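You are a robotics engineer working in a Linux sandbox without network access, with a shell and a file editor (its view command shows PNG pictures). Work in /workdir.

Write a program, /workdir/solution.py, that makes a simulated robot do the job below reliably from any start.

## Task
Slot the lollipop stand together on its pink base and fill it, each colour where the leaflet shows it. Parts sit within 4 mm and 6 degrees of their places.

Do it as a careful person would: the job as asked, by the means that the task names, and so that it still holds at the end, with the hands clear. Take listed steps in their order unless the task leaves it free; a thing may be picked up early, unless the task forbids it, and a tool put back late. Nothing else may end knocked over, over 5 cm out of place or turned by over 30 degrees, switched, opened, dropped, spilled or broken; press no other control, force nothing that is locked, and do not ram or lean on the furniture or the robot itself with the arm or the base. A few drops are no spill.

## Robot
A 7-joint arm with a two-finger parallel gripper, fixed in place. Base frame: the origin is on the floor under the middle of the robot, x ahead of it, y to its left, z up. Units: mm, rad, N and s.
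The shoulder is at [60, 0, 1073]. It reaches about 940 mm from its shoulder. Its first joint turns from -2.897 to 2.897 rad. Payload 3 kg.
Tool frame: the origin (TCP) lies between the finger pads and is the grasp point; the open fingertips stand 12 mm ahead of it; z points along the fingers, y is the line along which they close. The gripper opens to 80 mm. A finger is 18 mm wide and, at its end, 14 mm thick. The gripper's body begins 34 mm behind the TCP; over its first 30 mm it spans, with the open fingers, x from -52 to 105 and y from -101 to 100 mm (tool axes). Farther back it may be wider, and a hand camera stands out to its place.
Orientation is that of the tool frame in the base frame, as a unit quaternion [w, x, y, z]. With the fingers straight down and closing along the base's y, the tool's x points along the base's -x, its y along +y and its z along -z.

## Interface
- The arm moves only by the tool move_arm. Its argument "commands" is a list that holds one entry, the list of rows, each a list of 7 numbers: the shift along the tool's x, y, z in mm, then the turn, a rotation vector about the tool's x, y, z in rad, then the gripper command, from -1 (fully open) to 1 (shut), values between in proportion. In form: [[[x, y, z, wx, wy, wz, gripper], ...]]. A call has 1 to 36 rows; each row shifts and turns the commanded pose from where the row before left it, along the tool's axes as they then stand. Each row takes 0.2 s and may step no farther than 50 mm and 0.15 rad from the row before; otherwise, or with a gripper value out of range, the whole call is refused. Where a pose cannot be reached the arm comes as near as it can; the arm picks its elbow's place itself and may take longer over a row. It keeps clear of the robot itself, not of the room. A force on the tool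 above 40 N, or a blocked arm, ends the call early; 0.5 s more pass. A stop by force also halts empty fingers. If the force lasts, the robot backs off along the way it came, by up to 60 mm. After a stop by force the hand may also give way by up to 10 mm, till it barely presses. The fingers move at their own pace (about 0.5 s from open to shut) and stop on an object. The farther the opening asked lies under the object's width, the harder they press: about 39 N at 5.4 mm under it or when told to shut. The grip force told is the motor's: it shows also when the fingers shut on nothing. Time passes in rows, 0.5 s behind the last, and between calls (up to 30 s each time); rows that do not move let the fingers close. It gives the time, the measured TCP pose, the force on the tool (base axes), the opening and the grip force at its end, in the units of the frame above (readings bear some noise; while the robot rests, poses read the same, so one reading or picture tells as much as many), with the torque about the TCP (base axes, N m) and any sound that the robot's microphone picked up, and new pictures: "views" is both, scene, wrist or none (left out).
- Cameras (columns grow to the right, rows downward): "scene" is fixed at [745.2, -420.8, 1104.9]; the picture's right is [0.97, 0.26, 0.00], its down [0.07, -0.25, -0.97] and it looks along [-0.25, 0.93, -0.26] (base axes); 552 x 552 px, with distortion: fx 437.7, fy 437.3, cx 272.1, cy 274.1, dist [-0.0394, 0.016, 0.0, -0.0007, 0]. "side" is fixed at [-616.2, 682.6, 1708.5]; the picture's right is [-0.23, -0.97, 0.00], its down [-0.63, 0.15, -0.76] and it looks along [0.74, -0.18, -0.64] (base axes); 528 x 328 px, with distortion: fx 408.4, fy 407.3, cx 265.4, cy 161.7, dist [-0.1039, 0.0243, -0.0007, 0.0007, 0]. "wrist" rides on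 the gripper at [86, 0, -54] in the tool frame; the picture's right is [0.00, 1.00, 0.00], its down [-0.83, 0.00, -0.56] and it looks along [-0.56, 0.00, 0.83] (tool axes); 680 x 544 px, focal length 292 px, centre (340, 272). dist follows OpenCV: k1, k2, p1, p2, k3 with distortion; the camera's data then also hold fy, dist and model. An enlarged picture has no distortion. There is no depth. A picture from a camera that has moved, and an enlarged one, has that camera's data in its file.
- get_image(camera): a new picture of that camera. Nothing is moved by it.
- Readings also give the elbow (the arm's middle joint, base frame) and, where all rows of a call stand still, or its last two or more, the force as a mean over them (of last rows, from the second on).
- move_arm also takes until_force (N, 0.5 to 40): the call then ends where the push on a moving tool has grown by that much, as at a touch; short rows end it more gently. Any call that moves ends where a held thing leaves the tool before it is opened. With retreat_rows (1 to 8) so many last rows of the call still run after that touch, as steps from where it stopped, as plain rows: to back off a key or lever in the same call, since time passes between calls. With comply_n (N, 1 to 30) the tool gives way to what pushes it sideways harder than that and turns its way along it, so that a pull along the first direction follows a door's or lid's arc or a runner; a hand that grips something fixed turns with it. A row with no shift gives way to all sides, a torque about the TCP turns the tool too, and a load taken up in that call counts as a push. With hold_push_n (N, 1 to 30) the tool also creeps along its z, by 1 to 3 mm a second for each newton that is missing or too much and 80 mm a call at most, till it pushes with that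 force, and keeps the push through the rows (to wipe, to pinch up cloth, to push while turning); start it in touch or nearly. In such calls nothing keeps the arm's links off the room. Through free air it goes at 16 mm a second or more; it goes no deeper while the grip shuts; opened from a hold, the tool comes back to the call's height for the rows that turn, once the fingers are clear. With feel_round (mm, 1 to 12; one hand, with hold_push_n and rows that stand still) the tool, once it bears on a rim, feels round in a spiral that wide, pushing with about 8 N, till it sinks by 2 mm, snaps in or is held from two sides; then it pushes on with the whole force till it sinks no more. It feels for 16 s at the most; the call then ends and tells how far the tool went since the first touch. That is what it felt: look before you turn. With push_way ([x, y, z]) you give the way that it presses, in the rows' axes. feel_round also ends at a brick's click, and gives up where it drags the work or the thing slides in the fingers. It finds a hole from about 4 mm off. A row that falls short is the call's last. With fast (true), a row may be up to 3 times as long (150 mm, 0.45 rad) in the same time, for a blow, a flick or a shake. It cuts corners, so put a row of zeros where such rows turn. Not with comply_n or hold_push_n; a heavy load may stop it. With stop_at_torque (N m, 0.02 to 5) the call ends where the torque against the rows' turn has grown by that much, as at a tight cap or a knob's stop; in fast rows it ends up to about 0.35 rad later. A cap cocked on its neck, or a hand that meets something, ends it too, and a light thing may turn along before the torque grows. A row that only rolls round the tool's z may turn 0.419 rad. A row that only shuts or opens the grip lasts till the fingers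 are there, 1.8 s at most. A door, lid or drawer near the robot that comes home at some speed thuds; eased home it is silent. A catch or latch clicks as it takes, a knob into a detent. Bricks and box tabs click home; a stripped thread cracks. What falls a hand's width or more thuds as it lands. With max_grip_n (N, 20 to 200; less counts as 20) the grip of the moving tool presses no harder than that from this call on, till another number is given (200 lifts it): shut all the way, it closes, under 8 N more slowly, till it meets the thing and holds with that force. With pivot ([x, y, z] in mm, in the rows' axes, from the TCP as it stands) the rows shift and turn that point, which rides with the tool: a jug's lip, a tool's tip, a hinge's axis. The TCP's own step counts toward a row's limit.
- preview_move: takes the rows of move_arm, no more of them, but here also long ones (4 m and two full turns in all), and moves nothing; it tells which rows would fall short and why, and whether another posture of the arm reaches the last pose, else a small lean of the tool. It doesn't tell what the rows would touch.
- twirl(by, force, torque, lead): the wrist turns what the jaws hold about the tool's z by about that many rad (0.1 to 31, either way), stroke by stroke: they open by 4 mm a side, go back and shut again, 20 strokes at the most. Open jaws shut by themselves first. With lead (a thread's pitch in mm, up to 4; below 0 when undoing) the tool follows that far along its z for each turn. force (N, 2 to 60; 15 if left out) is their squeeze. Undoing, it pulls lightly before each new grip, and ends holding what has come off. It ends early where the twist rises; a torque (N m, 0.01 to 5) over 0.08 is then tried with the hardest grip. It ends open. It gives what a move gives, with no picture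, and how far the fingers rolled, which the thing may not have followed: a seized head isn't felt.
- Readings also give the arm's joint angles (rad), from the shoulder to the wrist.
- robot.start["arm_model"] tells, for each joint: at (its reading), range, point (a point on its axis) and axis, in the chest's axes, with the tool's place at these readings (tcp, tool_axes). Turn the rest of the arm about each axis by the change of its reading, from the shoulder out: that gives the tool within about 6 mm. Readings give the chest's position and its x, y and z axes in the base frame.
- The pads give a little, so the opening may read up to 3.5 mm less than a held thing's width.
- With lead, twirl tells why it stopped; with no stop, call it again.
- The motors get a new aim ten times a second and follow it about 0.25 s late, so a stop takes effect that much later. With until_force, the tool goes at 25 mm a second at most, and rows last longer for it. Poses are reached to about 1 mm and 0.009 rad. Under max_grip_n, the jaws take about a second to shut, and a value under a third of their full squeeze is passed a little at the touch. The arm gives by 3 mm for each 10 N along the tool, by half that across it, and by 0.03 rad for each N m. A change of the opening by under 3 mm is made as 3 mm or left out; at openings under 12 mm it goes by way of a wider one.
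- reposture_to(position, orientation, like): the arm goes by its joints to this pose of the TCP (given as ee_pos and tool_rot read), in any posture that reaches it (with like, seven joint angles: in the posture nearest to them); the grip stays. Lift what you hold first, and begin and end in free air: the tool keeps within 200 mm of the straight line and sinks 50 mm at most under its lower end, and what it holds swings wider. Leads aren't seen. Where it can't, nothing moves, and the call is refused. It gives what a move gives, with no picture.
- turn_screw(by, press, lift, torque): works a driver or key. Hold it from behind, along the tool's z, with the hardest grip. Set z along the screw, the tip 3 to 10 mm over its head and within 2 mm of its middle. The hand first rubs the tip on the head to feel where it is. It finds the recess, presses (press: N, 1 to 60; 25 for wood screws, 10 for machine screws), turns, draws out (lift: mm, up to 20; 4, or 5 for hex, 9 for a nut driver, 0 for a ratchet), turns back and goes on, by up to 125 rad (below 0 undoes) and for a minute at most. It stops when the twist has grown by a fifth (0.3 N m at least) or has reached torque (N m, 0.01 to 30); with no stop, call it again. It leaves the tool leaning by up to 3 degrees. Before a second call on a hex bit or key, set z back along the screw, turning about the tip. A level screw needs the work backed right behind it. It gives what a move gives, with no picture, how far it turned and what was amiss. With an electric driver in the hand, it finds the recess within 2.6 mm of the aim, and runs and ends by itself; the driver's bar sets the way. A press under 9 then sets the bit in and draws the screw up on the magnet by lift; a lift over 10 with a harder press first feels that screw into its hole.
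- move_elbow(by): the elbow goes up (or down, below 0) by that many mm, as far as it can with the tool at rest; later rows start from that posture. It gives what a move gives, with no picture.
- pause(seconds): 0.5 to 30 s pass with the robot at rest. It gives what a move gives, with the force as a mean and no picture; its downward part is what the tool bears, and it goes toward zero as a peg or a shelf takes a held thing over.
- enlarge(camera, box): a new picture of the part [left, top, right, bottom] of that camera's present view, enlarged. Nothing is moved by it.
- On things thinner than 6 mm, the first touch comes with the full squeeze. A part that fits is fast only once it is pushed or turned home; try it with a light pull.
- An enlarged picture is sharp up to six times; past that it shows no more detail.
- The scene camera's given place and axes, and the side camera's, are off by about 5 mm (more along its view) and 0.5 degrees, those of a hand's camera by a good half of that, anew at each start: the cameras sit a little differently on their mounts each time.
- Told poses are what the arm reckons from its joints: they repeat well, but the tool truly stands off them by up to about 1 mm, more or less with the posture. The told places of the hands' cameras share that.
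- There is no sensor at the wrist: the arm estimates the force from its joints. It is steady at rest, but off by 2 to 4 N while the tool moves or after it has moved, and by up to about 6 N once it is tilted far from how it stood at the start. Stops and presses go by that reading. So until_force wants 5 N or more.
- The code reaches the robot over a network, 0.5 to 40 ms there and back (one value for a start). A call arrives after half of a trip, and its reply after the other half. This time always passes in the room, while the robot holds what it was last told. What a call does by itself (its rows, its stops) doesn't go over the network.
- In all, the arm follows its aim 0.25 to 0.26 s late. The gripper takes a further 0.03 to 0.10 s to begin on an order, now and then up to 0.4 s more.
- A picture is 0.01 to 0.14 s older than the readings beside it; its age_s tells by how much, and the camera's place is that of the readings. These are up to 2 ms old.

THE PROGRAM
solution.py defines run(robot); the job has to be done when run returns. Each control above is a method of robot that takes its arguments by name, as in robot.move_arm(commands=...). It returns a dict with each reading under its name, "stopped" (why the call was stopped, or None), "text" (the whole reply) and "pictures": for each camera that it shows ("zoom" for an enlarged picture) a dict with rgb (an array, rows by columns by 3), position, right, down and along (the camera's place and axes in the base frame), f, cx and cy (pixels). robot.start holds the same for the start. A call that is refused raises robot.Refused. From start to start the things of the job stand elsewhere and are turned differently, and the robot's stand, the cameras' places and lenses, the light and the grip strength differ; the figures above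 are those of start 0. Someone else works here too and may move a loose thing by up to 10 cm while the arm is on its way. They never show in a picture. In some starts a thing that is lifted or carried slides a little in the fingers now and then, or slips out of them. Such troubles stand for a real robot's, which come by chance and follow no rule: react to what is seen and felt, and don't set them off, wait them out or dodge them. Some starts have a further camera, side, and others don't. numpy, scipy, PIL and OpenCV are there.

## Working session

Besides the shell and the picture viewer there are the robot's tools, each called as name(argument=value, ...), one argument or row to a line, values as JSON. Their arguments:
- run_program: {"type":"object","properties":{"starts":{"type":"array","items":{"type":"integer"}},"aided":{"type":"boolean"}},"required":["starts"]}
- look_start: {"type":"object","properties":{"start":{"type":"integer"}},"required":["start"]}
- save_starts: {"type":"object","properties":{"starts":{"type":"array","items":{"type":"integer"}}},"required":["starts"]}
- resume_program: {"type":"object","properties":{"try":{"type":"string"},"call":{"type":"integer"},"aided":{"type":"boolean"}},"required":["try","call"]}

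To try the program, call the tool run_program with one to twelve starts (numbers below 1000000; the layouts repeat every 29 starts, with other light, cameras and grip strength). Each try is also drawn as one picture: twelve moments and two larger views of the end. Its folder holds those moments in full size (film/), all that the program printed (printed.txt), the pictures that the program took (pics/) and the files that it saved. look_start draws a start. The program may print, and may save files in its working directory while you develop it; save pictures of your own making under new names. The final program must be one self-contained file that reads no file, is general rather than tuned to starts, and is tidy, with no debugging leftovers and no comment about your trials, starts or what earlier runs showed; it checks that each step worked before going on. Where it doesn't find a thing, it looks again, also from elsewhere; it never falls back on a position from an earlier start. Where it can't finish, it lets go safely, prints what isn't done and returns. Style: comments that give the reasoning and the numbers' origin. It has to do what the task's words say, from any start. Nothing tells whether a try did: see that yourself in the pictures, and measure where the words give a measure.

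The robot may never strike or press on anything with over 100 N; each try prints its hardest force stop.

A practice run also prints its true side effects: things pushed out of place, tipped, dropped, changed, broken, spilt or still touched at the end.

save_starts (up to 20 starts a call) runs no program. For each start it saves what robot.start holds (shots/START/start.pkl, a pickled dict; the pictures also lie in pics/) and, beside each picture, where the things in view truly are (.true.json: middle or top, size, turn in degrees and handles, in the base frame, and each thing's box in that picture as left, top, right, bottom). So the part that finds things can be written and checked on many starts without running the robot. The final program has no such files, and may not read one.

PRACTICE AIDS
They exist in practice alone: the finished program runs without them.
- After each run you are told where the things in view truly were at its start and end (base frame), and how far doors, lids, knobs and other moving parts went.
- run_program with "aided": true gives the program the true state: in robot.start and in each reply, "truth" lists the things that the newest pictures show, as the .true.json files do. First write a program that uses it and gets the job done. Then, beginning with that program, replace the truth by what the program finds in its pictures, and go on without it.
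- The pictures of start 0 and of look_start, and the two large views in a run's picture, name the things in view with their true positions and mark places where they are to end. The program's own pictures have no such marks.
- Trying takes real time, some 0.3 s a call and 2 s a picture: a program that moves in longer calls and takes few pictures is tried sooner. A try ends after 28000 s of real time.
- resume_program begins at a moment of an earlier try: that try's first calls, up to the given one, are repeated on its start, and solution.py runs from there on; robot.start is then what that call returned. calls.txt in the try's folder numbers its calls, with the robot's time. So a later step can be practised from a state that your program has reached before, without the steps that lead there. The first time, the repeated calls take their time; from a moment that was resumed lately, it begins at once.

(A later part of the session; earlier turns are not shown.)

View /workdir/v/m.png

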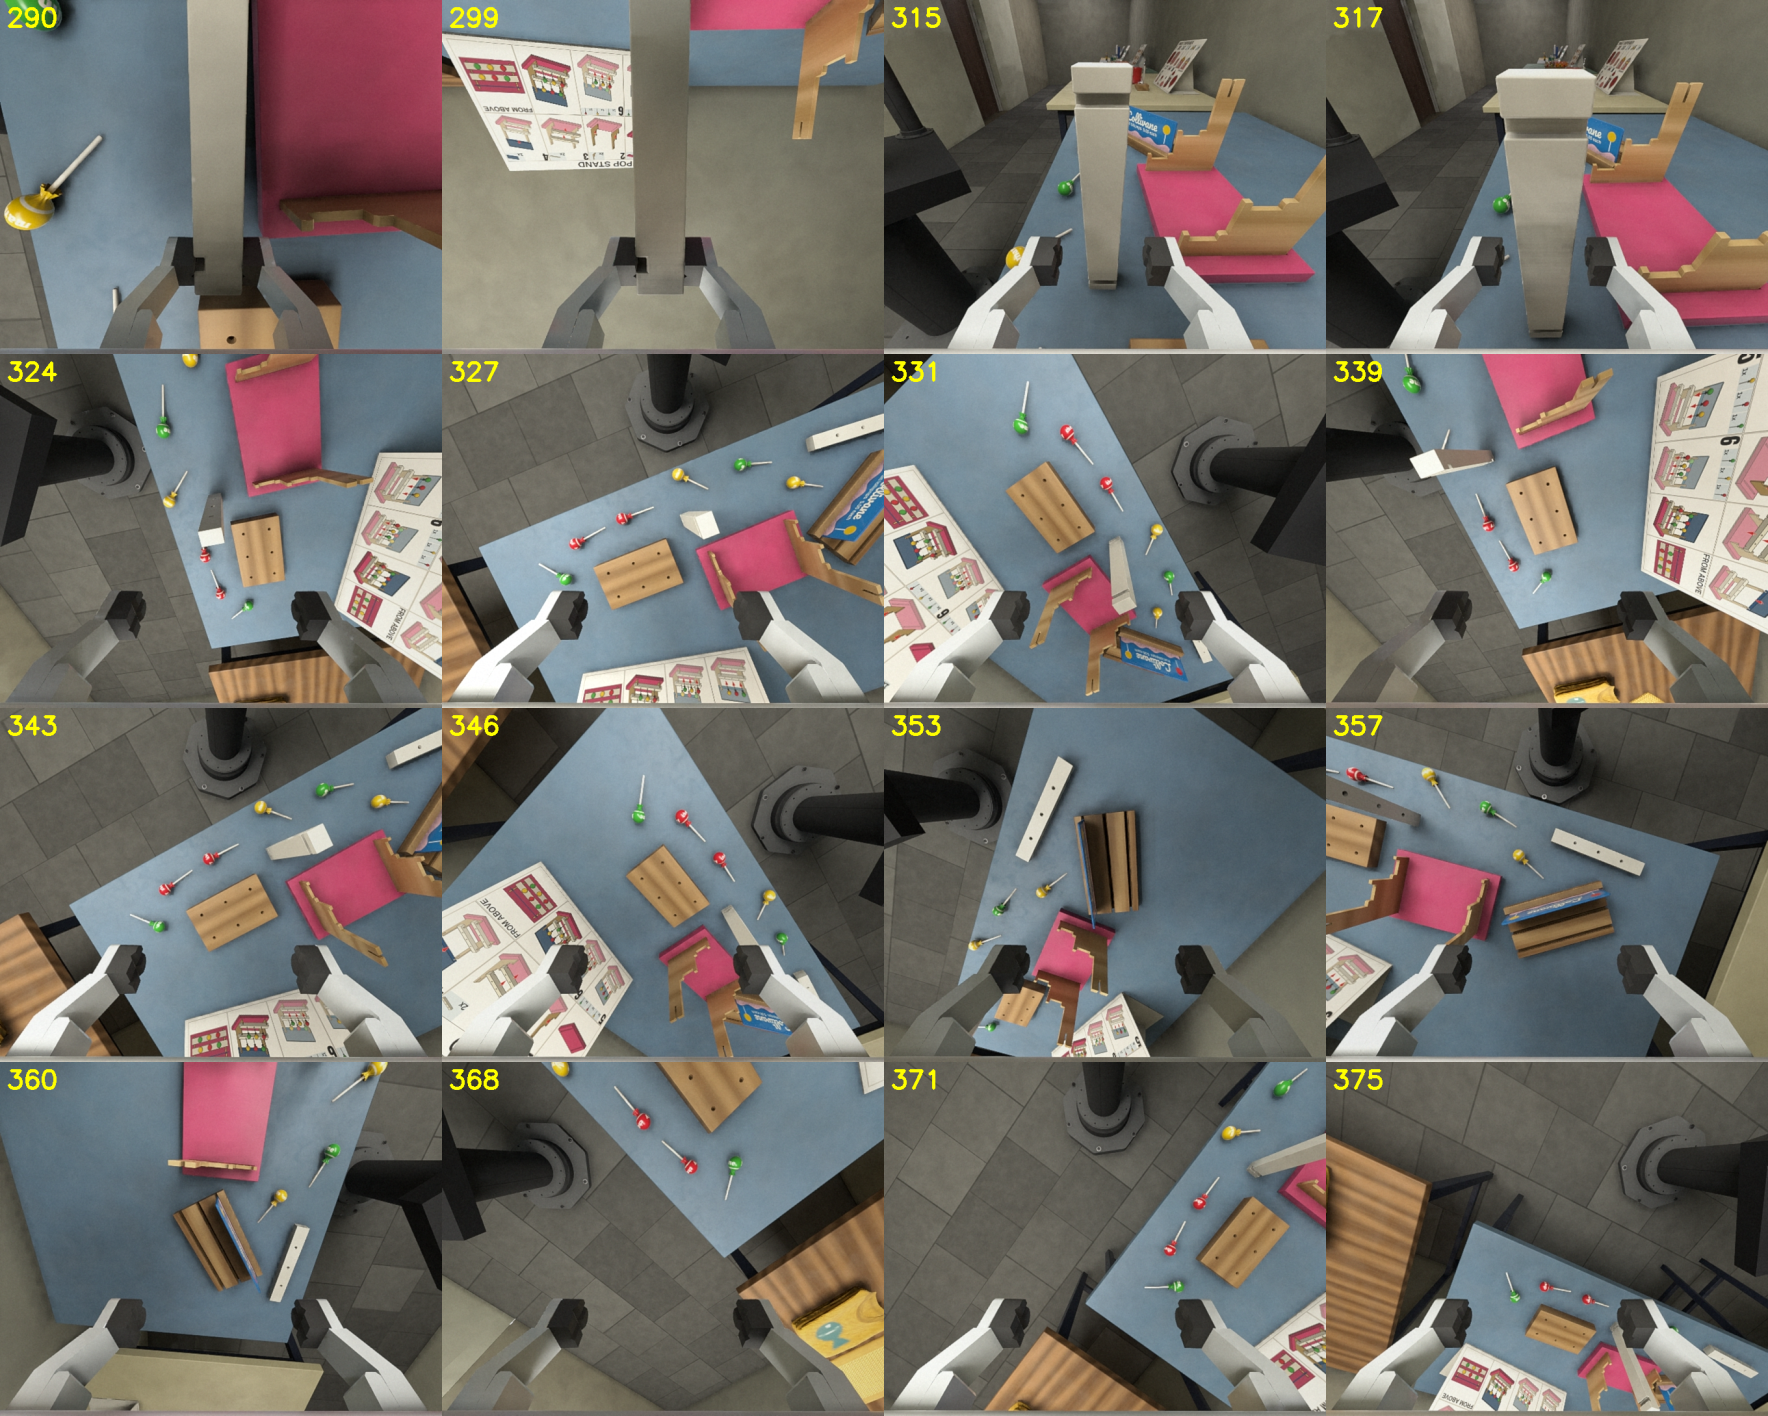

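```bash
cd /workdir && cmp solution.py dev/final_v8.py && wc -l src/*.py solution.py && cat dev/t_5018.py && cat runs/071_start5078/printed.txt
```

```text
   146 src/a_geometry.py
   144 src/b_kinematics.py
   203 src/c_shapes.py
   210 src/d_vision.py
   288 src/e_finding.py
   111 src/f_arm.py
   341 src/g_planning.py
   142 src/h_stand.py
   579 src/i_job.py
  2164 solution.py
  4328 total
import sys;sys.path.insert(0,'/workdir')
from tools import *
np.set_printoptions(precision=2,suppress=True,linewidth=200)
import importlib,shutil
if sys.argv[1]=='old':
    shutil.copy('dev/final_v5.py','/tmp/sol_mod.py');sys.path.insert(0,'/tmp');M=importlib.import_module('sol_mod')
else: M=load()
from sol_mod import *
fs=sorted(glob.glob('runs/060_start5018/pics/*_wrist.json'))
class R: start=start(0);Refused=Exception
j=Job(R);cam=j.arm.camera
v=pic_view(M,fs[3],cam);sh=np.array([[[10,s*(40+out+back/3),-back] for back in range(16,30,2)] for s in (1,-1) for out in (8,10,12)])
w=np.median(v.sample(v.project(carry(v.tool,sh))),(0,1));cam.gains=np.float32(w.max()/w)
vs=[pic_view(M,f,cam) for f in fs[4:11]]
base=Thing(BASE,shift(283,536,740)@turn(-48*DEG*Z))
for _ in range(2): base.pose=calibrate(cam,base,vs).pose
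sc=j.scene;sc.things=[base];sc.table_height=base.pose[2,3];sc.table_outline=Plan(vs,base.middle,900,sc.table_height).table_outline()
sc.find_missing(vs);print(sc.missing(),sc.table_height)
j.stand=Stand(base,(['green','red','yellow'],['red','yellow','green']))
for p,t in zip(j.stand.places,sc.all(SIDE)+[min(sc.all(RAIL),key=lambda t:t.pose[0,3])]): p.thing=t;t.pose=j.stand.due(p)
last=[pic_view(M,fs[-4],cam,44)]+[pic_view(M,f,cam) for f in fs[-3:]]
j.arm.set_fingers=lambda w:0;j.look_round=lambda p:last[1:];j.trouble=Retry('',last[0])
_ft=M.fit_things
def ft(things,*a,**k):
    f=_ft(things,*a,**k)
    if things[0].shape is RAIL: print('fit',things[0].middle,a[1:3],'->',Thing(RAIL,f.pose).middle,f.pose[:3,2],'sup %.2f col %.2f n %d'%(f.support,f.colour,f.samples),f.good,sc.gone(things[0],things[0].pose,last))
    return f
M.fit_things=ft
j.look_again()
for t in sc.things: print(t.shape.name,t.middle,t.pose[:3,2])
p=j.stand.empty()[0];t=j.loose(RAIL)[0];pl=j.planner([t])
print([round(float(r.cost),1) for r in pl.picks(t,grips_to_fit(t))][:10],pl.fitting(t,j.stand.due(p)).cost)
Trying again: the green lollipop is not where it was
Trying again: the rail has slipped out
Trying again: the rail is not where it was
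Trying again: the rail cannot be found
Trying again: the rail cannot be found
Not finished: the rail cannot be reached
The back rail is not in place.
The header card is not in place.
The yellow lollipop in the back rail is not in place.
The red lollipop in the back rail is not in place.
The green lollipop in the back rail is not in place.
The green lollipop in the front rail is not in place.
The yellow lollipop in the front rail is not in place.
The red lollipop in the front rail is not in place.
```

```bash
cd /workdir && cat src/d_vision.py
```

```text
# ---------------------------------------------------------------------------------------------------------------------
# Pictures, and fitting shapes to them
# ---------------------------------------------------------------------------------------------------------------------

# Middle and half width of the hue (degrees), least and greatest saturation and least brightness, under white light.
COLOURS = {"pink": (338, 12, 0.40, 1.1, 0.10), "red": (359, 11, 0.22, 1.1, 0.10), "yellow": (52, 13, 0.25, 1.1, 0.15),
           "green": (120, 35, 0.20, 1.1, 0.06), "wood": (29, 11, 0.27, 0.80, 0.10), "blue": (210, 16, 0.44, 1.1, 0.10),
           "table": (212, 25, 0.11, 0.48, 0.10), "white": (0, 200, -0.1, 0.15, 0.50),
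           "pinkish": (330, 24, 0.35, 1.1, 0.10)}  # pink while the white balance is still rough


def ramp(value, width):
    return np.clip(0.5 + value / width, 0, 1)


def likeness(rgb, colour):
    """How well each pixel fits a colour's name, from 0 to 1."""
    hue, saturation, value = cv2.split(cv2.cvtColor(rgb, cv2.COLOR_RGB2HSV))
    middle, half, least, most, dimmest = COLOURS[colour]
    return (ramp(half - np.abs((hue - middle + 180) % 360 - 180), 6) * ramp(saturation - least, 0.08)
            * ramp(most - saturation, 0.08) * ramp(value - dimmest, 0.5 * dimmest))


class Camera:
    """What has to be learnt of a camera before use: its colour cast, and how it sits off its told place."""

    def __init__(self):
        self.gains, self.offset = np.ones(3, np.float32), np.eye(4)


class View:
    """A picture without distortion, with the boxes (hand, held part) that stood before the camera."""

    def __init__(self, picture, camera, screens=()):
        self.camera, self.screens, self.raw = camera, list(screens), picture["rgb"]
        self.told = shift(picture["position"])
        self.told[:3, :3] = Rotation.from_matrix(np.c_[picture["right"], picture["down"], picture["along"]]).as_matrix()
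        self.focal = picture["f"]
        self.centre = np.array([picture["cx"], picture["cy"]]) - 0.5  # from the picture's corner to array indices
        self.develop()

    def develop(self):
        balanced = np.minimum(self.raw * (self.camera.gains / np.float32(255)), 1)  # keeps an overexposed white white
        self.rgb = cv2.GaussianBlur(balanced, (0, 0), 0.7)

    @property
    def pose(self):
        return self.told @ self.camera.offset

    def pixels_of(self, ahead):
        """Pixels of points that are given in the camera's frame."""
        return self.centre + self.focal * ahead[..., :2] / np.maximum(ahead[..., 2:], 1e-3)

    def project(self, points):
        return self.pixels_of(carry(inv(self.pose), points))

    def at_height(self, pixel, height):
        ray = self.pose[:3, :3] @ np.r_[(pixel - self.centre) / self.focal, 1]
        return self.pose[:3, 3] + np.multiply.outer((height - self.pose[2, 3]) / min(ray[2], -1e-3), ray)

    def shows(self, points, screens=()):
        pixels = self.project(points)
        shown = np.all((pixels > 3) & (pixels < np.array(self.rgb.shape[1::-1]) - 4), axis=-1)
        shown[shown] = ~hidden(points[shown], self.pose[:3, 3], self.screens, grow=1.5)
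        shown[shown] = ~hidden(points[shown], self.pose[:3, 3], screens, grow=-0.3)
        return shown

    def sample(self, pixels):
        pixels = np.clip(pixels, -9, 9999).astype(np.float32)
        return cv2.remap(self.rgb, pixels[..., 0], pixels[..., 1], cv2.INTER_LINEAR, borderMode=cv2.BORDER_REPLICATE)


class Sighting:
    """The steps in colour that one view shows near the expected edges of one thing."""
    CHOICES = 5

    def __init__(self, view, shape, pose, screens):
        self.view, self.shape = view, shape
        places, directions, outward = shape.outline(carry(inv(pose), view.pose[:3, 3]))
        pixels = view.project(carry(pose, places))
        along = view.project(carry(pose, places + 0.1 * directions)) - pixels
        scale = view.focal / norm(carry(pose, places) - view.pose[:3, 3], axis=1)
        keep = view.shows(carry(pose, places), screens) & (norm(along, axis=1) > 0.01 * scale)  # not seen end on
        self.places, self.pixels, self.along = places[keep], pixels[keep], unit(along[keep])
        self.normals = self.along[:, ::-1] * [1, -1]
        out = ((view.project(carry(pose, self.places + 0.1 * outward[keep])) - self.pixels) * self.normals).sum(1)
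        self.normals[out < 0] *= -1
        self.on_outline = outward[keep].any(1)

    def search(self, reach):
        """Notes, for each edge sample, the strongest few steps within its reach (pixels) across the edge."""
        offsets = np.arange(-np.ceil(reach.max()) - 3, np.ceil(reach.max()) + 3.1, 0.5)
        lines = self.pixels[:, None] + offsets[:, None] * self.normals[:, None]
        profile = sum(self.view.sample(lines + aside * self.along[:, None]) for aside in (-1, 0, 1)) / 3
        own = likeness(profile, self.shape.colour)
        if isinstance(self.shape, Lollipop):  # stick and print are white
            own = np.maximum(own * (self.places[:, 2:] > -STICK_START - 1), likeness(1.5 * profile, "white"))
        inside, outside = own[:, :-8], own[:, 8:]
        step = norm(profile[:, 3:] - profile[:, :-3], axis=2)
        step = (step[:, 1:] + step[:, :-1]) / 2
        before, here, after = step[:, 1:-3], step[:, 2:-2], step[:, 3:-1]
        # A sharpening camera rings beside a strong step, so weak neighbours of one do not count.
        peak = (here > before) & (here >= after) & (here > 0.3 * cv2.dilate(here, np.ones((1, 13), np.uint8)))
        peak &= np.abs(offsets[4:-4]) <= reach[:, None]
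        contrast = here / (0.15 + profile[:, 4:-4].max(2))
        strength = peak * contrast ** 2 / (contrast ** 2 + 0.06 ** 2)
        strength *= np.where(self.on_outline[:, None], 0.3 + 0.3 * inside + 0.4 * inside * (1 - outside), 0.6)
        places = offsets[4:-4] + 0.25 * (after - before) / np.maximum(2 * here - before - after, 1e-6) * peak
        best = np.argsort(-strength, axis=1)[:, :self.CHOICES]
        self.steps, self.strengths, self.coloured = (np.take_along_axis(a, best, 1) for a in (places, strength, inside))

    def offsets(self, camera_from_thing):
        return ((self.view.pixels_of(carry(camera_from_thing, self.places)) - self.pixels) * self.normals).sum(1)


class Fit:
    """Finds the values, in units of their spread, at which the expected edges lie best on the seen ones.

    arrange(values) gives the pose of each of the shapes, and may also set the camera's offset. support is the share
    of the expected edges that were seen, for the direction of motion in which that share is least: a rail that has
    slid along itself fails by its ends. colour is the share of the seen outline with the right colour inside.
    """

    def __init__(self, shapes, views, arrange, count, screens=()):
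        self.values, self.share, self.support, self.colour, self.samples = np.zeros(count), 0.0, 0.0, 0.0, 0
        self.closeness, self.seen = 0.0, 0
        for widest, starts in ((60, 40), (12, 8), (2.5, 1)):
            poses = arrange(self.values)
            sightings = []
            for index, view in itertools.product(range(len(shapes)), views):
                others = [b for k, shape in enumerate(shapes) if k != index for b in moved(poses[k], shape.boxes)]
                sighting = Sighting(view, shapes[index], poses[index], [*screens, *others])
                if len(sighting.places):
                    sightings.append((index, sighting))
            self.samples = sum(len(s.places) for _, s in sightings)
            if self.samples < 15:
                self.share = self.support = 0.0
                break
            slopes = self.slopes(sightings, arrange)
            for (_, sighting), slope in zip(sightings, slopes):
                sighting.search(np.clip(2.5 * norm(slope, axis=1) + 2, 0, widest))
            self.settle([s for _, s in sightings], np.vstack(slopes), starts, widest)
        self.poses = arrange(self.values)

    def slopes(self, sightings, arrange):
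        """How far each edge sample moves across its edge for a unit of each value."""
        columns = []
        for nudge in np.eye(len(self.values)) * 0.01:
            poses = arrange(self.values + nudge)
            columns.append([s.offsets(inv(s.view.pose) @ poses[index]) / 0.01 for index, s in sightings])
        return [np.stack(of_sighting, 1) for of_sighting in zip(*columns)]

    def settle(self, sightings, slopes, starts, widest):
        """From several starts at once: share each sample among its steps, solve, and narrow the sharing."""
        steps, strengths, coloured, on_outline = (np.concatenate([getattr(s, name) for s in sightings])
                                                  for name in ("steps", "strengths", "coloured", "on_outline"))
        identity = np.eye(len(self.values))
        changes = np.random.default_rng(0).normal(size=(starts, len(identity))) * (np.arange(starts) > 0)[:, None]
        alike = max(1, len(steps) / 60)  # neighbouring samples err alike, so they count as about 60 in all
        first = np.clip(0.5 * np.median(norm(slopes, axis=1)), 1, widest / 3)
        for width in np.r_[np.geomspace(first, 0.6, 9), 0.6, 0.6]:
            errors = steps - (changes @ slopes.T)[:, :, None]
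            pull = strengths * np.exp(-0.5 * (errors / width) ** 2)
            share = pull / (pull.sum(2, keepdims=True) + 0.15) / (alike * width ** 2)
            normal = (slopes.T * share.sum(2)[:, None, :]) @ slopes + identity
            wanted = (share * errors).sum(2) @ slopes - (self.values + changes)
            changes = changes + np.linalg.solve(normal, wanted[..., None])[..., 0]
        best = np.argmax(pull.max(2).sum(1) / alike - 0.15 * ((self.values + changes) ** 2).sum(1))
        self.values, self.closeness = self.values + changes[best], pull[best].max(1).mean()
        matched = (np.abs(errors[best]) < 1.3) & (strengths > 0.12)
        seen, due = matched.any(1), matched.any(1) | on_outline  # a crease may be lit so evenly that it does not show
        told, possible = (slopes[k].T @ slopes[k] + 4 * alike * identity for k in (seen, due))
        self.seen, self.share = seen.sum(), seen.sum() / max(due.sum(), 1)
        self.support = min(np.linalg.eigvals(inv(possible) @ told).real.min(), self.share)
        self.colour = (coloured * matched).max(1)[on_outline].sum() / max((seen & on_outline).sum(), 1)

    @property
    def pose(self):
        return self.poses[0]

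    @property
    def good(self):
        return self.support > 0.42 and self.support * self.colour > 0.14


def fit_things(things, views, shifts, turns, screens=(), frame=None):
    """Fits things as one body that may be off by about shifts (mm) and turns (rad) along and about a frame's axes."""
    frame = shift(things[0].middle) if frame is None else frame
    spread = np.r_[np.broadcast_to(shifts, 3), np.broadcast_to(turns, 3)]
    local = [inv(frame) @ thing.pose for thing in things]

    def arrange(values):
        change = frame @ shift((values * spread)[:3]) @ turn((values * spread)[3:])
        return [change @ pose for pose in local]

    return Fit([thing.shape for thing in things], views, arrange, 6, screens)


def calibrate(camera, base, views):
    """Fits the base and the camera's offset (told as about 3 mm and 0.3 degrees) to views from all round."""
    spread = np.array([6, 6, 6, 0.002, 0.002, 0.04, 3, 3, 4, 0.006, 0.006, 0.006])

    def arrange(values):
        place, lean, offset, twist = np.split(values * spread, 4)
        camera.offset = shift(offset) @ turn(twist)
        return [base.pose @ shift(place) @ turn(lean)]

    return Fit([BASE], views, arrange, 12)
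```

```bash
cd /workdir && cat src/e_finding.py
```

```text
# ---------------------------------------------------------------------------------------------------------------------
# Finding things whose places are not known
# ---------------------------------------------------------------------------------------------------------------------

def blobs(view, colour, closing=3):
    """Area, middle and box of each patch of a colour, the largest first."""
    mask = (likeness(view.rgb, colour) > 0.5).astype(np.uint8)
    mask = cv2.morphologyEx(mask, cv2.MORPH_CLOSE, cv2.getStructuringElement(cv2.MORPH_ELLIPSE, (closing, closing)))
    count, _, stats, middles = cv2.connectedComponentsWithStats(mask)
    return sorted(((stats[k, 4], middles[k], stats[k, :4]) for k in range(1, count)), key=lambda blob: -blob[0])


def base_rays(views):
    """Eye and direction towards the base, for each view that shows a large pink patch whole."""
    rays = []
    for view in views:
        for area, middle, (left, top, width, height) in blobs(view, "pinkish", 7)[:1]:
            if area > 2500 and min(left, top) > 0 and left + width < view.rgb.shape[1]:
                eye = view.pose[:3, 3]
                rays.append((eye, unit(view.at_height(middle, eye[2] - 100) - eye)))
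    return rays


def meeting_point(rays):
    across = [np.eye(3) - np.outer(direction, direction) for _, direction in rays]
    return np.linalg.solve(sum(across), sum(a @ eye for a, (eye, _) in zip(across, rays)))


class Plan:
    """The views' colours laid on a level plane. What lies in that plane is sharp, and all else smears."""
    CELL = 4.0

    def __init__(self, views, middle, half_size, height):
        ticks = np.arange(-half_size, half_size + 1, self.CELL)
        self.points = np.stack([*np.meshgrid(ticks + middle[0], ticks + middle[1]),
                                np.full((len(ticks),) * 2, float(height))], -1)
        self.layers = [(view.sample(view.project(self.points)), view.shows(self.points)) for view in views]

    def of(self, colour):
        return (sum(likeness(rgb, colour) * shown for rgb, shown in self.layers)
                / np.maximum(sum(shown for _, shown in self.layers), 1)).astype(np.float32)

    def table_outline(self):
        count, labels, stats, _ = cv2.connectedComponentsWithStats(
            cv2.morphologyEx((self.of("table") > 0.6).astype(np.uint8), cv2.MORPH_OPEN, np.ones((5, 5), np.uint8)))
        large = [k for k in range(1, count) if stats[k, 4] > 0.05 * stats[1:, 4].max()]
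        return cv2.convexHull(self.points[np.isin(labels, large)][:, :2].astype(np.float32))

    def matches(self, colours, footprint, surround, full_turn=False):
        """Level poses, the best first, at which the footprint has the colours and the rest of the surround is table."""
        evidence = sum(self.of(colour) for colour in colours) - self.of("table")
        radius = int(norm(surround, axis=1).max() / self.CELL) + 1
        angles = np.arange(0, 360 if full_turn else 180, 4) * DEG
        scores = []
        for angle in angles:
            inner, outer = (cv2.fillPoly(np.zeros((2 * radius + 1,) * 2, np.float32), [np.int32(
                16 * (np.dot(polygon, about(2, angle)[:2, :2].T) / self.CELL + radius))], 1.0, shift=4)
                for polygon in (footprint, surround))
            ring = outer * (1 - inner)
            scores.append(cv2.filter2D(evidence, -1, 0.6 * inner / inner.sum() - 0.4 * ring / ring.sum()))
        best, which = np.max(scores, 0), np.argmax(scores, 0)
        peaks = np.argwhere((best == cv2.dilate(best, np.ones((9, 9), np.uint8))) & (best > 0.33))
        return [shift(self.points[i, j]) @ turn(angles[which[i, j]] * Z)
                for i, j in sorted(peaks, key=lambda peak: -best[tuple(peak)])[:8]]


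class Scene:
    """All that is known to be on the table."""

    def __init__(self):
        self.table_height, self.table_outline, self.things = 0.0, None, []

    def missing(self):
        return [shape.name for shape, count in KIT.items() if len(self.all(shape)) < count]

    def gone(self, thing, pose, views):
        """Whether the views look on where the thing would be in this pose, and show another colour there."""
        points, screens = carry(pose, thing.shape.inside), boxes_of(self.things, [thing])
        shown = sum(view.shows(points, screens).mean() for view in views)
        return shown > 0.6 and colour_share(views, points[None], thing.shape.colour, screens)[0] < 0.15

    def all(self, shape):
        return [thing for thing in self.things if thing.shape is shape]

    def from_edge(self, point):
        """How far inside the table's outline a point lies."""
        return cv2.pointPolygonTest(self.table_outline, (float(point[0]), float(point[1])), True)

    def possible(self, thing, leeway=0):
        """Whether a thing can be there: over the table, not inside another, and, if a lollipop, not afloat."""
        bearers = self.all(HOLDER) if thing.shape in (SIDE, CARD) else []
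        centres = carry(thing.pose, thing.shape.balls[:, :3])
        gaps = room_round(centres[:, None], np.zeros(1), boxes_of(self.things, bearers))
        if self.from_edge(thing.pose[:3, 3]) < -30:
            return False
        if isinstance(thing.shape, Lollipop):
            lies = min(gaps[0], centres[0, 2] - self.table_height) < BALL_RADIUS + 9 + leeway
            return gaps[0] > 6 and (lies or (thing.pose[2, 2] > 0.3 and gaps.min() < 5 + leeway))
        return np.mean(gaps < 4) < 0.08

    def locate(self, thing, views, shifts, turns):
        """Fits a thing. Far views tell little of height, so it is taken to lie on the table if that fits as well."""
        screens = boxes_of(self.things, [thing])
        fit = fit_things([thing], views, shifts, turns, screens)
        flat = Thing(thing.shape, lying(Thing(thing.shape, fit.pose), self.table_height))
        if isinstance(thing.shape, Lollipop) and np.all(np.less(apart(flat.pose, fit.pose), (15, 0.5))):
            flat_fit = fit_things([flat], views, (3, 3, 0.5), (0.01, 0.01, 0.1), screens)
            return flat_fit if flat_fit.closeness > 0.85 * fit.closeness else fit
        return fit

    def add_best(self, shape, guesses, views, shifts, turns, count):
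        """Fits the shape from each guess, and adds the best fits until there are count things of this shape."""
        screens, scored = boxes_of(self.things), []
        for guess in guesses:
            if self.possible(Thing(shape, guess), leeway=15):
                fit = self.locate(Thing(shape, guess), views, shifts, turns)
                if shape is RAIL and lacks_holes(fit.pose, views, screens):  # then it has rolled over
                    fit = max((self.locate(Thing(RAIL, rolled(fit.pose, k)), views, 4, 0.05) for k in (1, 2, 3)),
                              key=lambda other: other.closeness - lacks_holes(other.pose, views, screens))
                filled = colour_share(views, carry(fit.pose, shape.inside)[None], shape.colour, screens)[0]
                scored += [(fit.support + filled, fit)] if fit.good else []
        for score, fit in sorted(scored, key=lambda entry: -entry[0]):
            if score > shape.least_score and len(self.all(shape)) < count and self.possible(Thing(shape, fit.pose)):
                again = self.locate(Thing(shape, fit.pose), views, shifts, turns)
                self.things.append(Thing(shape, max(fit, again, key=lambda fit: fit.support).pose))

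    def plan(self, views, height):
        low, high = self.table_outline.min(0)[0], self.table_outline.max(0)[0]
        return Plan(views, (low + high) / 2, (high - low).max() / 2, self.table_height + height)

    def find_slabs(self, shape, colours, views, count):
        """Things that stand flat on the table and are oblong from above. Close views are left out: they can disagree
        with the far ones by 3 mm, which is many pixels to them."""
        views = [view for view in views if view.pose[2, 3] > self.table_height + 300]
        if views and len(self.all(shape)) < count:
            length, width, height = 2 * shape.boxes[0][1]
            tops = self.plan(views, height).matches(colours, rectangle(length, width),
                                                    rectangle(length + 40, width + 40))
            self.add_best(shape, [top @ shift(-height * Z) for top in tops], views, (6, 6, 0.5),
                          (0.003, 0.003, 0.05), count)

    def find_fallen(self, shape, views, count):
        """A rail that has dropped may lie aslant on other things. Poses are drawn at random about each patch of its
        colour, and then ever closer about those that have the colour within them and not round them."""
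        if len(self.all(shape)) >= count:
            return
        random, screens, half = np.random.default_rng(0), boxes_of(self.things), shape.boxes[0][1]
        known = boxes_of(thing for thing in self.things if thing.shape.colour == shape.colour)
        inside = np.array([[x, y, 0] for x in np.linspace(-0.95, 0.95, 9) for y in (-0.5, 0.5)]) * half
        outside = np.vstack([inside * [1, 4, 1], np.outer([-1.15, -1.1, 1.1, 1.15], half * X)])
        rays = [(view, view.at_height(middle, self.table_height + np.arange(10, 130, 10)))
                for view in views for area, middle, _ in blobs(view, shape.colour) if area > 300]
        seeds = [ray for view, ray in rays if self.from_edge(ray[0]) > 0 and view.shows(ray[:1], known)[0]]
        if not seeds:
            return
        best, spread = np.pad(np.vstack(seeds), ((0, 0), (0, 2))), np.array([15, 15, 8, 3, 0.3])
        for size in (6000, 2000, 1000, 1000):
            drawn = random.choice(best, size) + spread * random.normal(size=(size, 5))
            poses = np.array([shift(place) for place in drawn[:, :3]])
            poses[:, :3, :3] = about(2, drawn[:, 3]) @ about(1, drawn[:, 4])
            within, beyond = (colour_share(views, carry_each(poses, points), shape.colour, screens)
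                              for points in (inside, outside))
            order = np.argsort(beyond - within)
            best, spread = drawn[order[:40]], 0.7 * np.minimum(spread, [15, 15, 8, 0.2, 0.2])
        guesses = [rolled(poses[index] @ shift(-half * Z), k / 3) for k, index in enumerate(order[:18])]
        self.add_best(shape, guesses, views, 5, 0.1, count)

    def find_leaflet(self, views):
        """Only the sheet's foot lies in the table's plane: it is a white band with the table before it."""
        if not self.all(LEAFLET):
            feet = self.plan(views, 0).matches(["white"], rectangle(420, 30, 15), rectangle(480, 50, -5), True)
            self.add_best(LEAFLET, feet[:3], views, (10, 10, 1), (0.015, 0.015, 0.04), 1)

    def find_racked(self, shape, views, count):
        """Panels in the holder: slides the shape along each groove, either way round, to where its colour is."""
        for holder in self.all(HOLDER) if len(self.all(shape)) < count else []:
            inside = shape.balls[shape.balls[:, 2] > 25, :3]
            high = shape.edges[(shape.edges[:, 2] > 45) & (shape.edges[:, 10] > 0.5)]
            outside = (high[:, :3] + 10 * high[:, 6:9]) * [1, 0, 1]
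            guesses = []
            for groove in GROOVE_YS:
                poses = [holder.pose @ shift(x, groove, GROOVE_FLOOR) @ turn(angle * Z)
                         for x in range(-70, 71, 4) for angle in ((0, np.pi) if shape is SIDE else (0,))]
                within, beyond = (colour_share(views, carry_each(poses, points), shape.colour, boxes_of(self.all(CARD)))
                                  for points in (inside, outside))
                best = np.argmax(within - 0.5 * beyond)
                if within[best] > 0.08:  # views from straight above show little of a panel's face
                    guesses.append(poses[best])
            self.add_best(shape, guesses, views, (3, 3, 1), (0.035, 0.035, 0.02), count)

    def find_lollipops(self, colour, views, count):
        """Follows the ray through each patch of the colour to the height at which the other views show it too."""
        shape, screens, balls = LOLLIPOPS[colour], boxes_of(self.things), []
        if len(self.all(shape)) >= count:
            return
        known = boxes_of(self.all(shape))
        rises = np.r_[BALL_RADIUS:190:3]
        for view in views:
            for area, middle, _ in blobs(view, colour, 5)[:12]:
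                centres = view.at_height(middle, self.table_height + rises)
                sizes = np.pi * (view.focal * BALL_RADIUS / carry(inv(view.pose), centres)[:, 2]) ** 2
                likely = (area > 0.3 * sizes) & (area < 5 * sizes) & view.shows(centres, screens)
                likely &= room_round(centres[:, None], np.zeros(1), screens) > 8
                likely &= view.shows(centres[:1], known)  # else the patch is that of a lollipop already found
                if likely.any() and self.from_edge(centres[likely][-1]) > -150:
                    share = colour_share(views, centres[:, None] + shape.inside, colour, screens) * likely
                    share -= rises / 1500  # of heights that fit alike, the lowest is the likeliest
                    if share.max() > 0.3:
                        balls.append((share.max(), centres[np.argmax(share)]))
        centres = []
        for _, centre in sorted(balls, key=lambda ball: -ball[0]):
            if all(norm(centre - other) > 15 for other in centres) and self.from_edge(centre) > -30:
                centres.append(centre)
        guesses = [shift(centre - 3 * way) @ swing(-Z, way)  # the wrapper's frill draws the patch towards the stick
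                   for centre in centres[:6] for way in self.stick_ways(centre, views)]
        self.add_best(shape, guesses, views, 3, 0.1, count)

    def stick_ways(self, centre, views):
        """The likeliest directions of a ball's stick: those of a white line that is brighter than its two flanks."""
        ways = np.array([np.cos(dip) * level(angle) - np.sin(dip) * Z for dip in np.arange(-57, 91, 6) * DEG
                         for angle in np.arange(0, 360, 3 / max(np.cos(dip), 0.05)) * DEG])
        ways = ways[centre[2] + STICK_END * ways[:, 2] > self.table_height - 12]
        points = centre + ways[:, None] * np.linspace(STICK_START + 4, STICK_END - 4, 10)[:, None]
        total, seen = np.zeros(len(ways)), np.zeros(len(ways))
        for view in views:
            pixels, shown = view.project(points), view.shows(points, boxes_of(self.things))
            flank = unit(pixels[:, -1:] - pixels[:, :1])[..., ::-1] * [1, -1] * (
                7 * view.focal / norm(centre - view.pose[:3, 3]))
            white = [view.sample(pixels + aside * flank).min(2) for aside in (-1, -0.25, 0, 0.25, 1)]
            ridge = np.max(white[1:4], 0) - np.maximum(white[0], white[4])
            total, seen = total + (np.clip(ridge, -0.02, 0.15) * shown).sum(1), seen + shown.sum(1)
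        scores, chosen = total / (seen + 0.2 * seen.max() + 1), []
        for index in np.argsort(-scores)[:200]:
            if scores[index] > 0.4 * scores.max() and all(ways[index] @ way < np.cos(20 * DEG) for way in chosen):
                chosen.append(ways[index])
        return chosen[:3]

    def find_missing(self, views):
        """Large things come first, since they hide smaller ones and bear prints that look like them."""
        self.find_leaflet(views)
        self.find_slabs(HOLDER, ["wood", "blue"], views, 1)
        self.find_slabs(BLOCK, ["wood"], views, 1)
        self.find_racked(CARD, views, 1)
        self.find_racked(SIDE, views, 2)
        self.find_slabs(RAIL, ["white"], views, 2)
        self.find_fallen(RAIL, views, 2)
        for colour in FLAVOURS:
            self.find_lollipops(colour, views, 2)


def colour_share(views, points, colour, screens):
    """For each set of points (sets, points, 3), the share of their sightings that have the colour."""
    total, seen = np.zeros(len(points)), np.zeros(len(points))
    for view in views:
        shown = view.shows(points, screens)
        total += (likeness(view.sample(view.project(points)), colour) * shown).sum(1)
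        seen += shown.sum(1)
    return total / (seen + 0.5 * points.shape[1])  # a glimpse of a few points proves little


def lacks_holes(pose, views, screens):
    """Whether a rail is seen to be plain where its holes would be. They are a quarter darker at the least."""
    holes, faces = (carry(pose, np.array([[[x + dx, dy, RAIL_HEIGHT] for dx in steps for dy in (-2, 0, 2)]
                                          for x in HOLE_XS])) for steps in ((-4, -2, 0, 2, 4), (-14, -11, 11, 14)))
    shades = [0]
    for view in views:
        if unit(carry(inv(pose), view.pose[:3, 3]))[2] > 0.25:
            hole, face = (view.sample(view.project(points)).mean(2).min(1) for points in (holes, faces))
            shades.extend((hole / (face + 1e-3))[view.shows(holes, screens).all(1)])
    return np.median(shades) > 0.9


def read_leaflet(leaflet, views):
    """The colours of the back and the front row, from the left, or None if the views do not show them clearly.

    The leaflet's last panel shows the stand from above, card at the top, with the balls at these places on the page.
    """
    spots = np.array([[[x + dx, 0, z + dz] for dx in (-2, 0, 2) for dz in (-2, 0, 2)]
                      for z in (67, 48) for x in (130, 151.5, 173)])
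    grids = [carry(leaflet.pose @ SHEET, spots + [dx, 0, dz]) for dx in range(-6, 7, 3) for dz in range(-6, 7, 3)]
    shares = max((np.array([colour_share(views, grid, colour, []) for colour in FLAVOURS]) for grid in grids),
                 key=lambda shares: shares.max(0).sum())
    colours, (_, second, first) = [FLAVOURS[k] for k in shares.argmax(0)], np.sort(shares, 0)
    if np.all(first > 2 * second + 0.1) and sorted(colours) == sorted(2 * FLAVOURS):
        return colours[:3], colours[3:]
    return None
```

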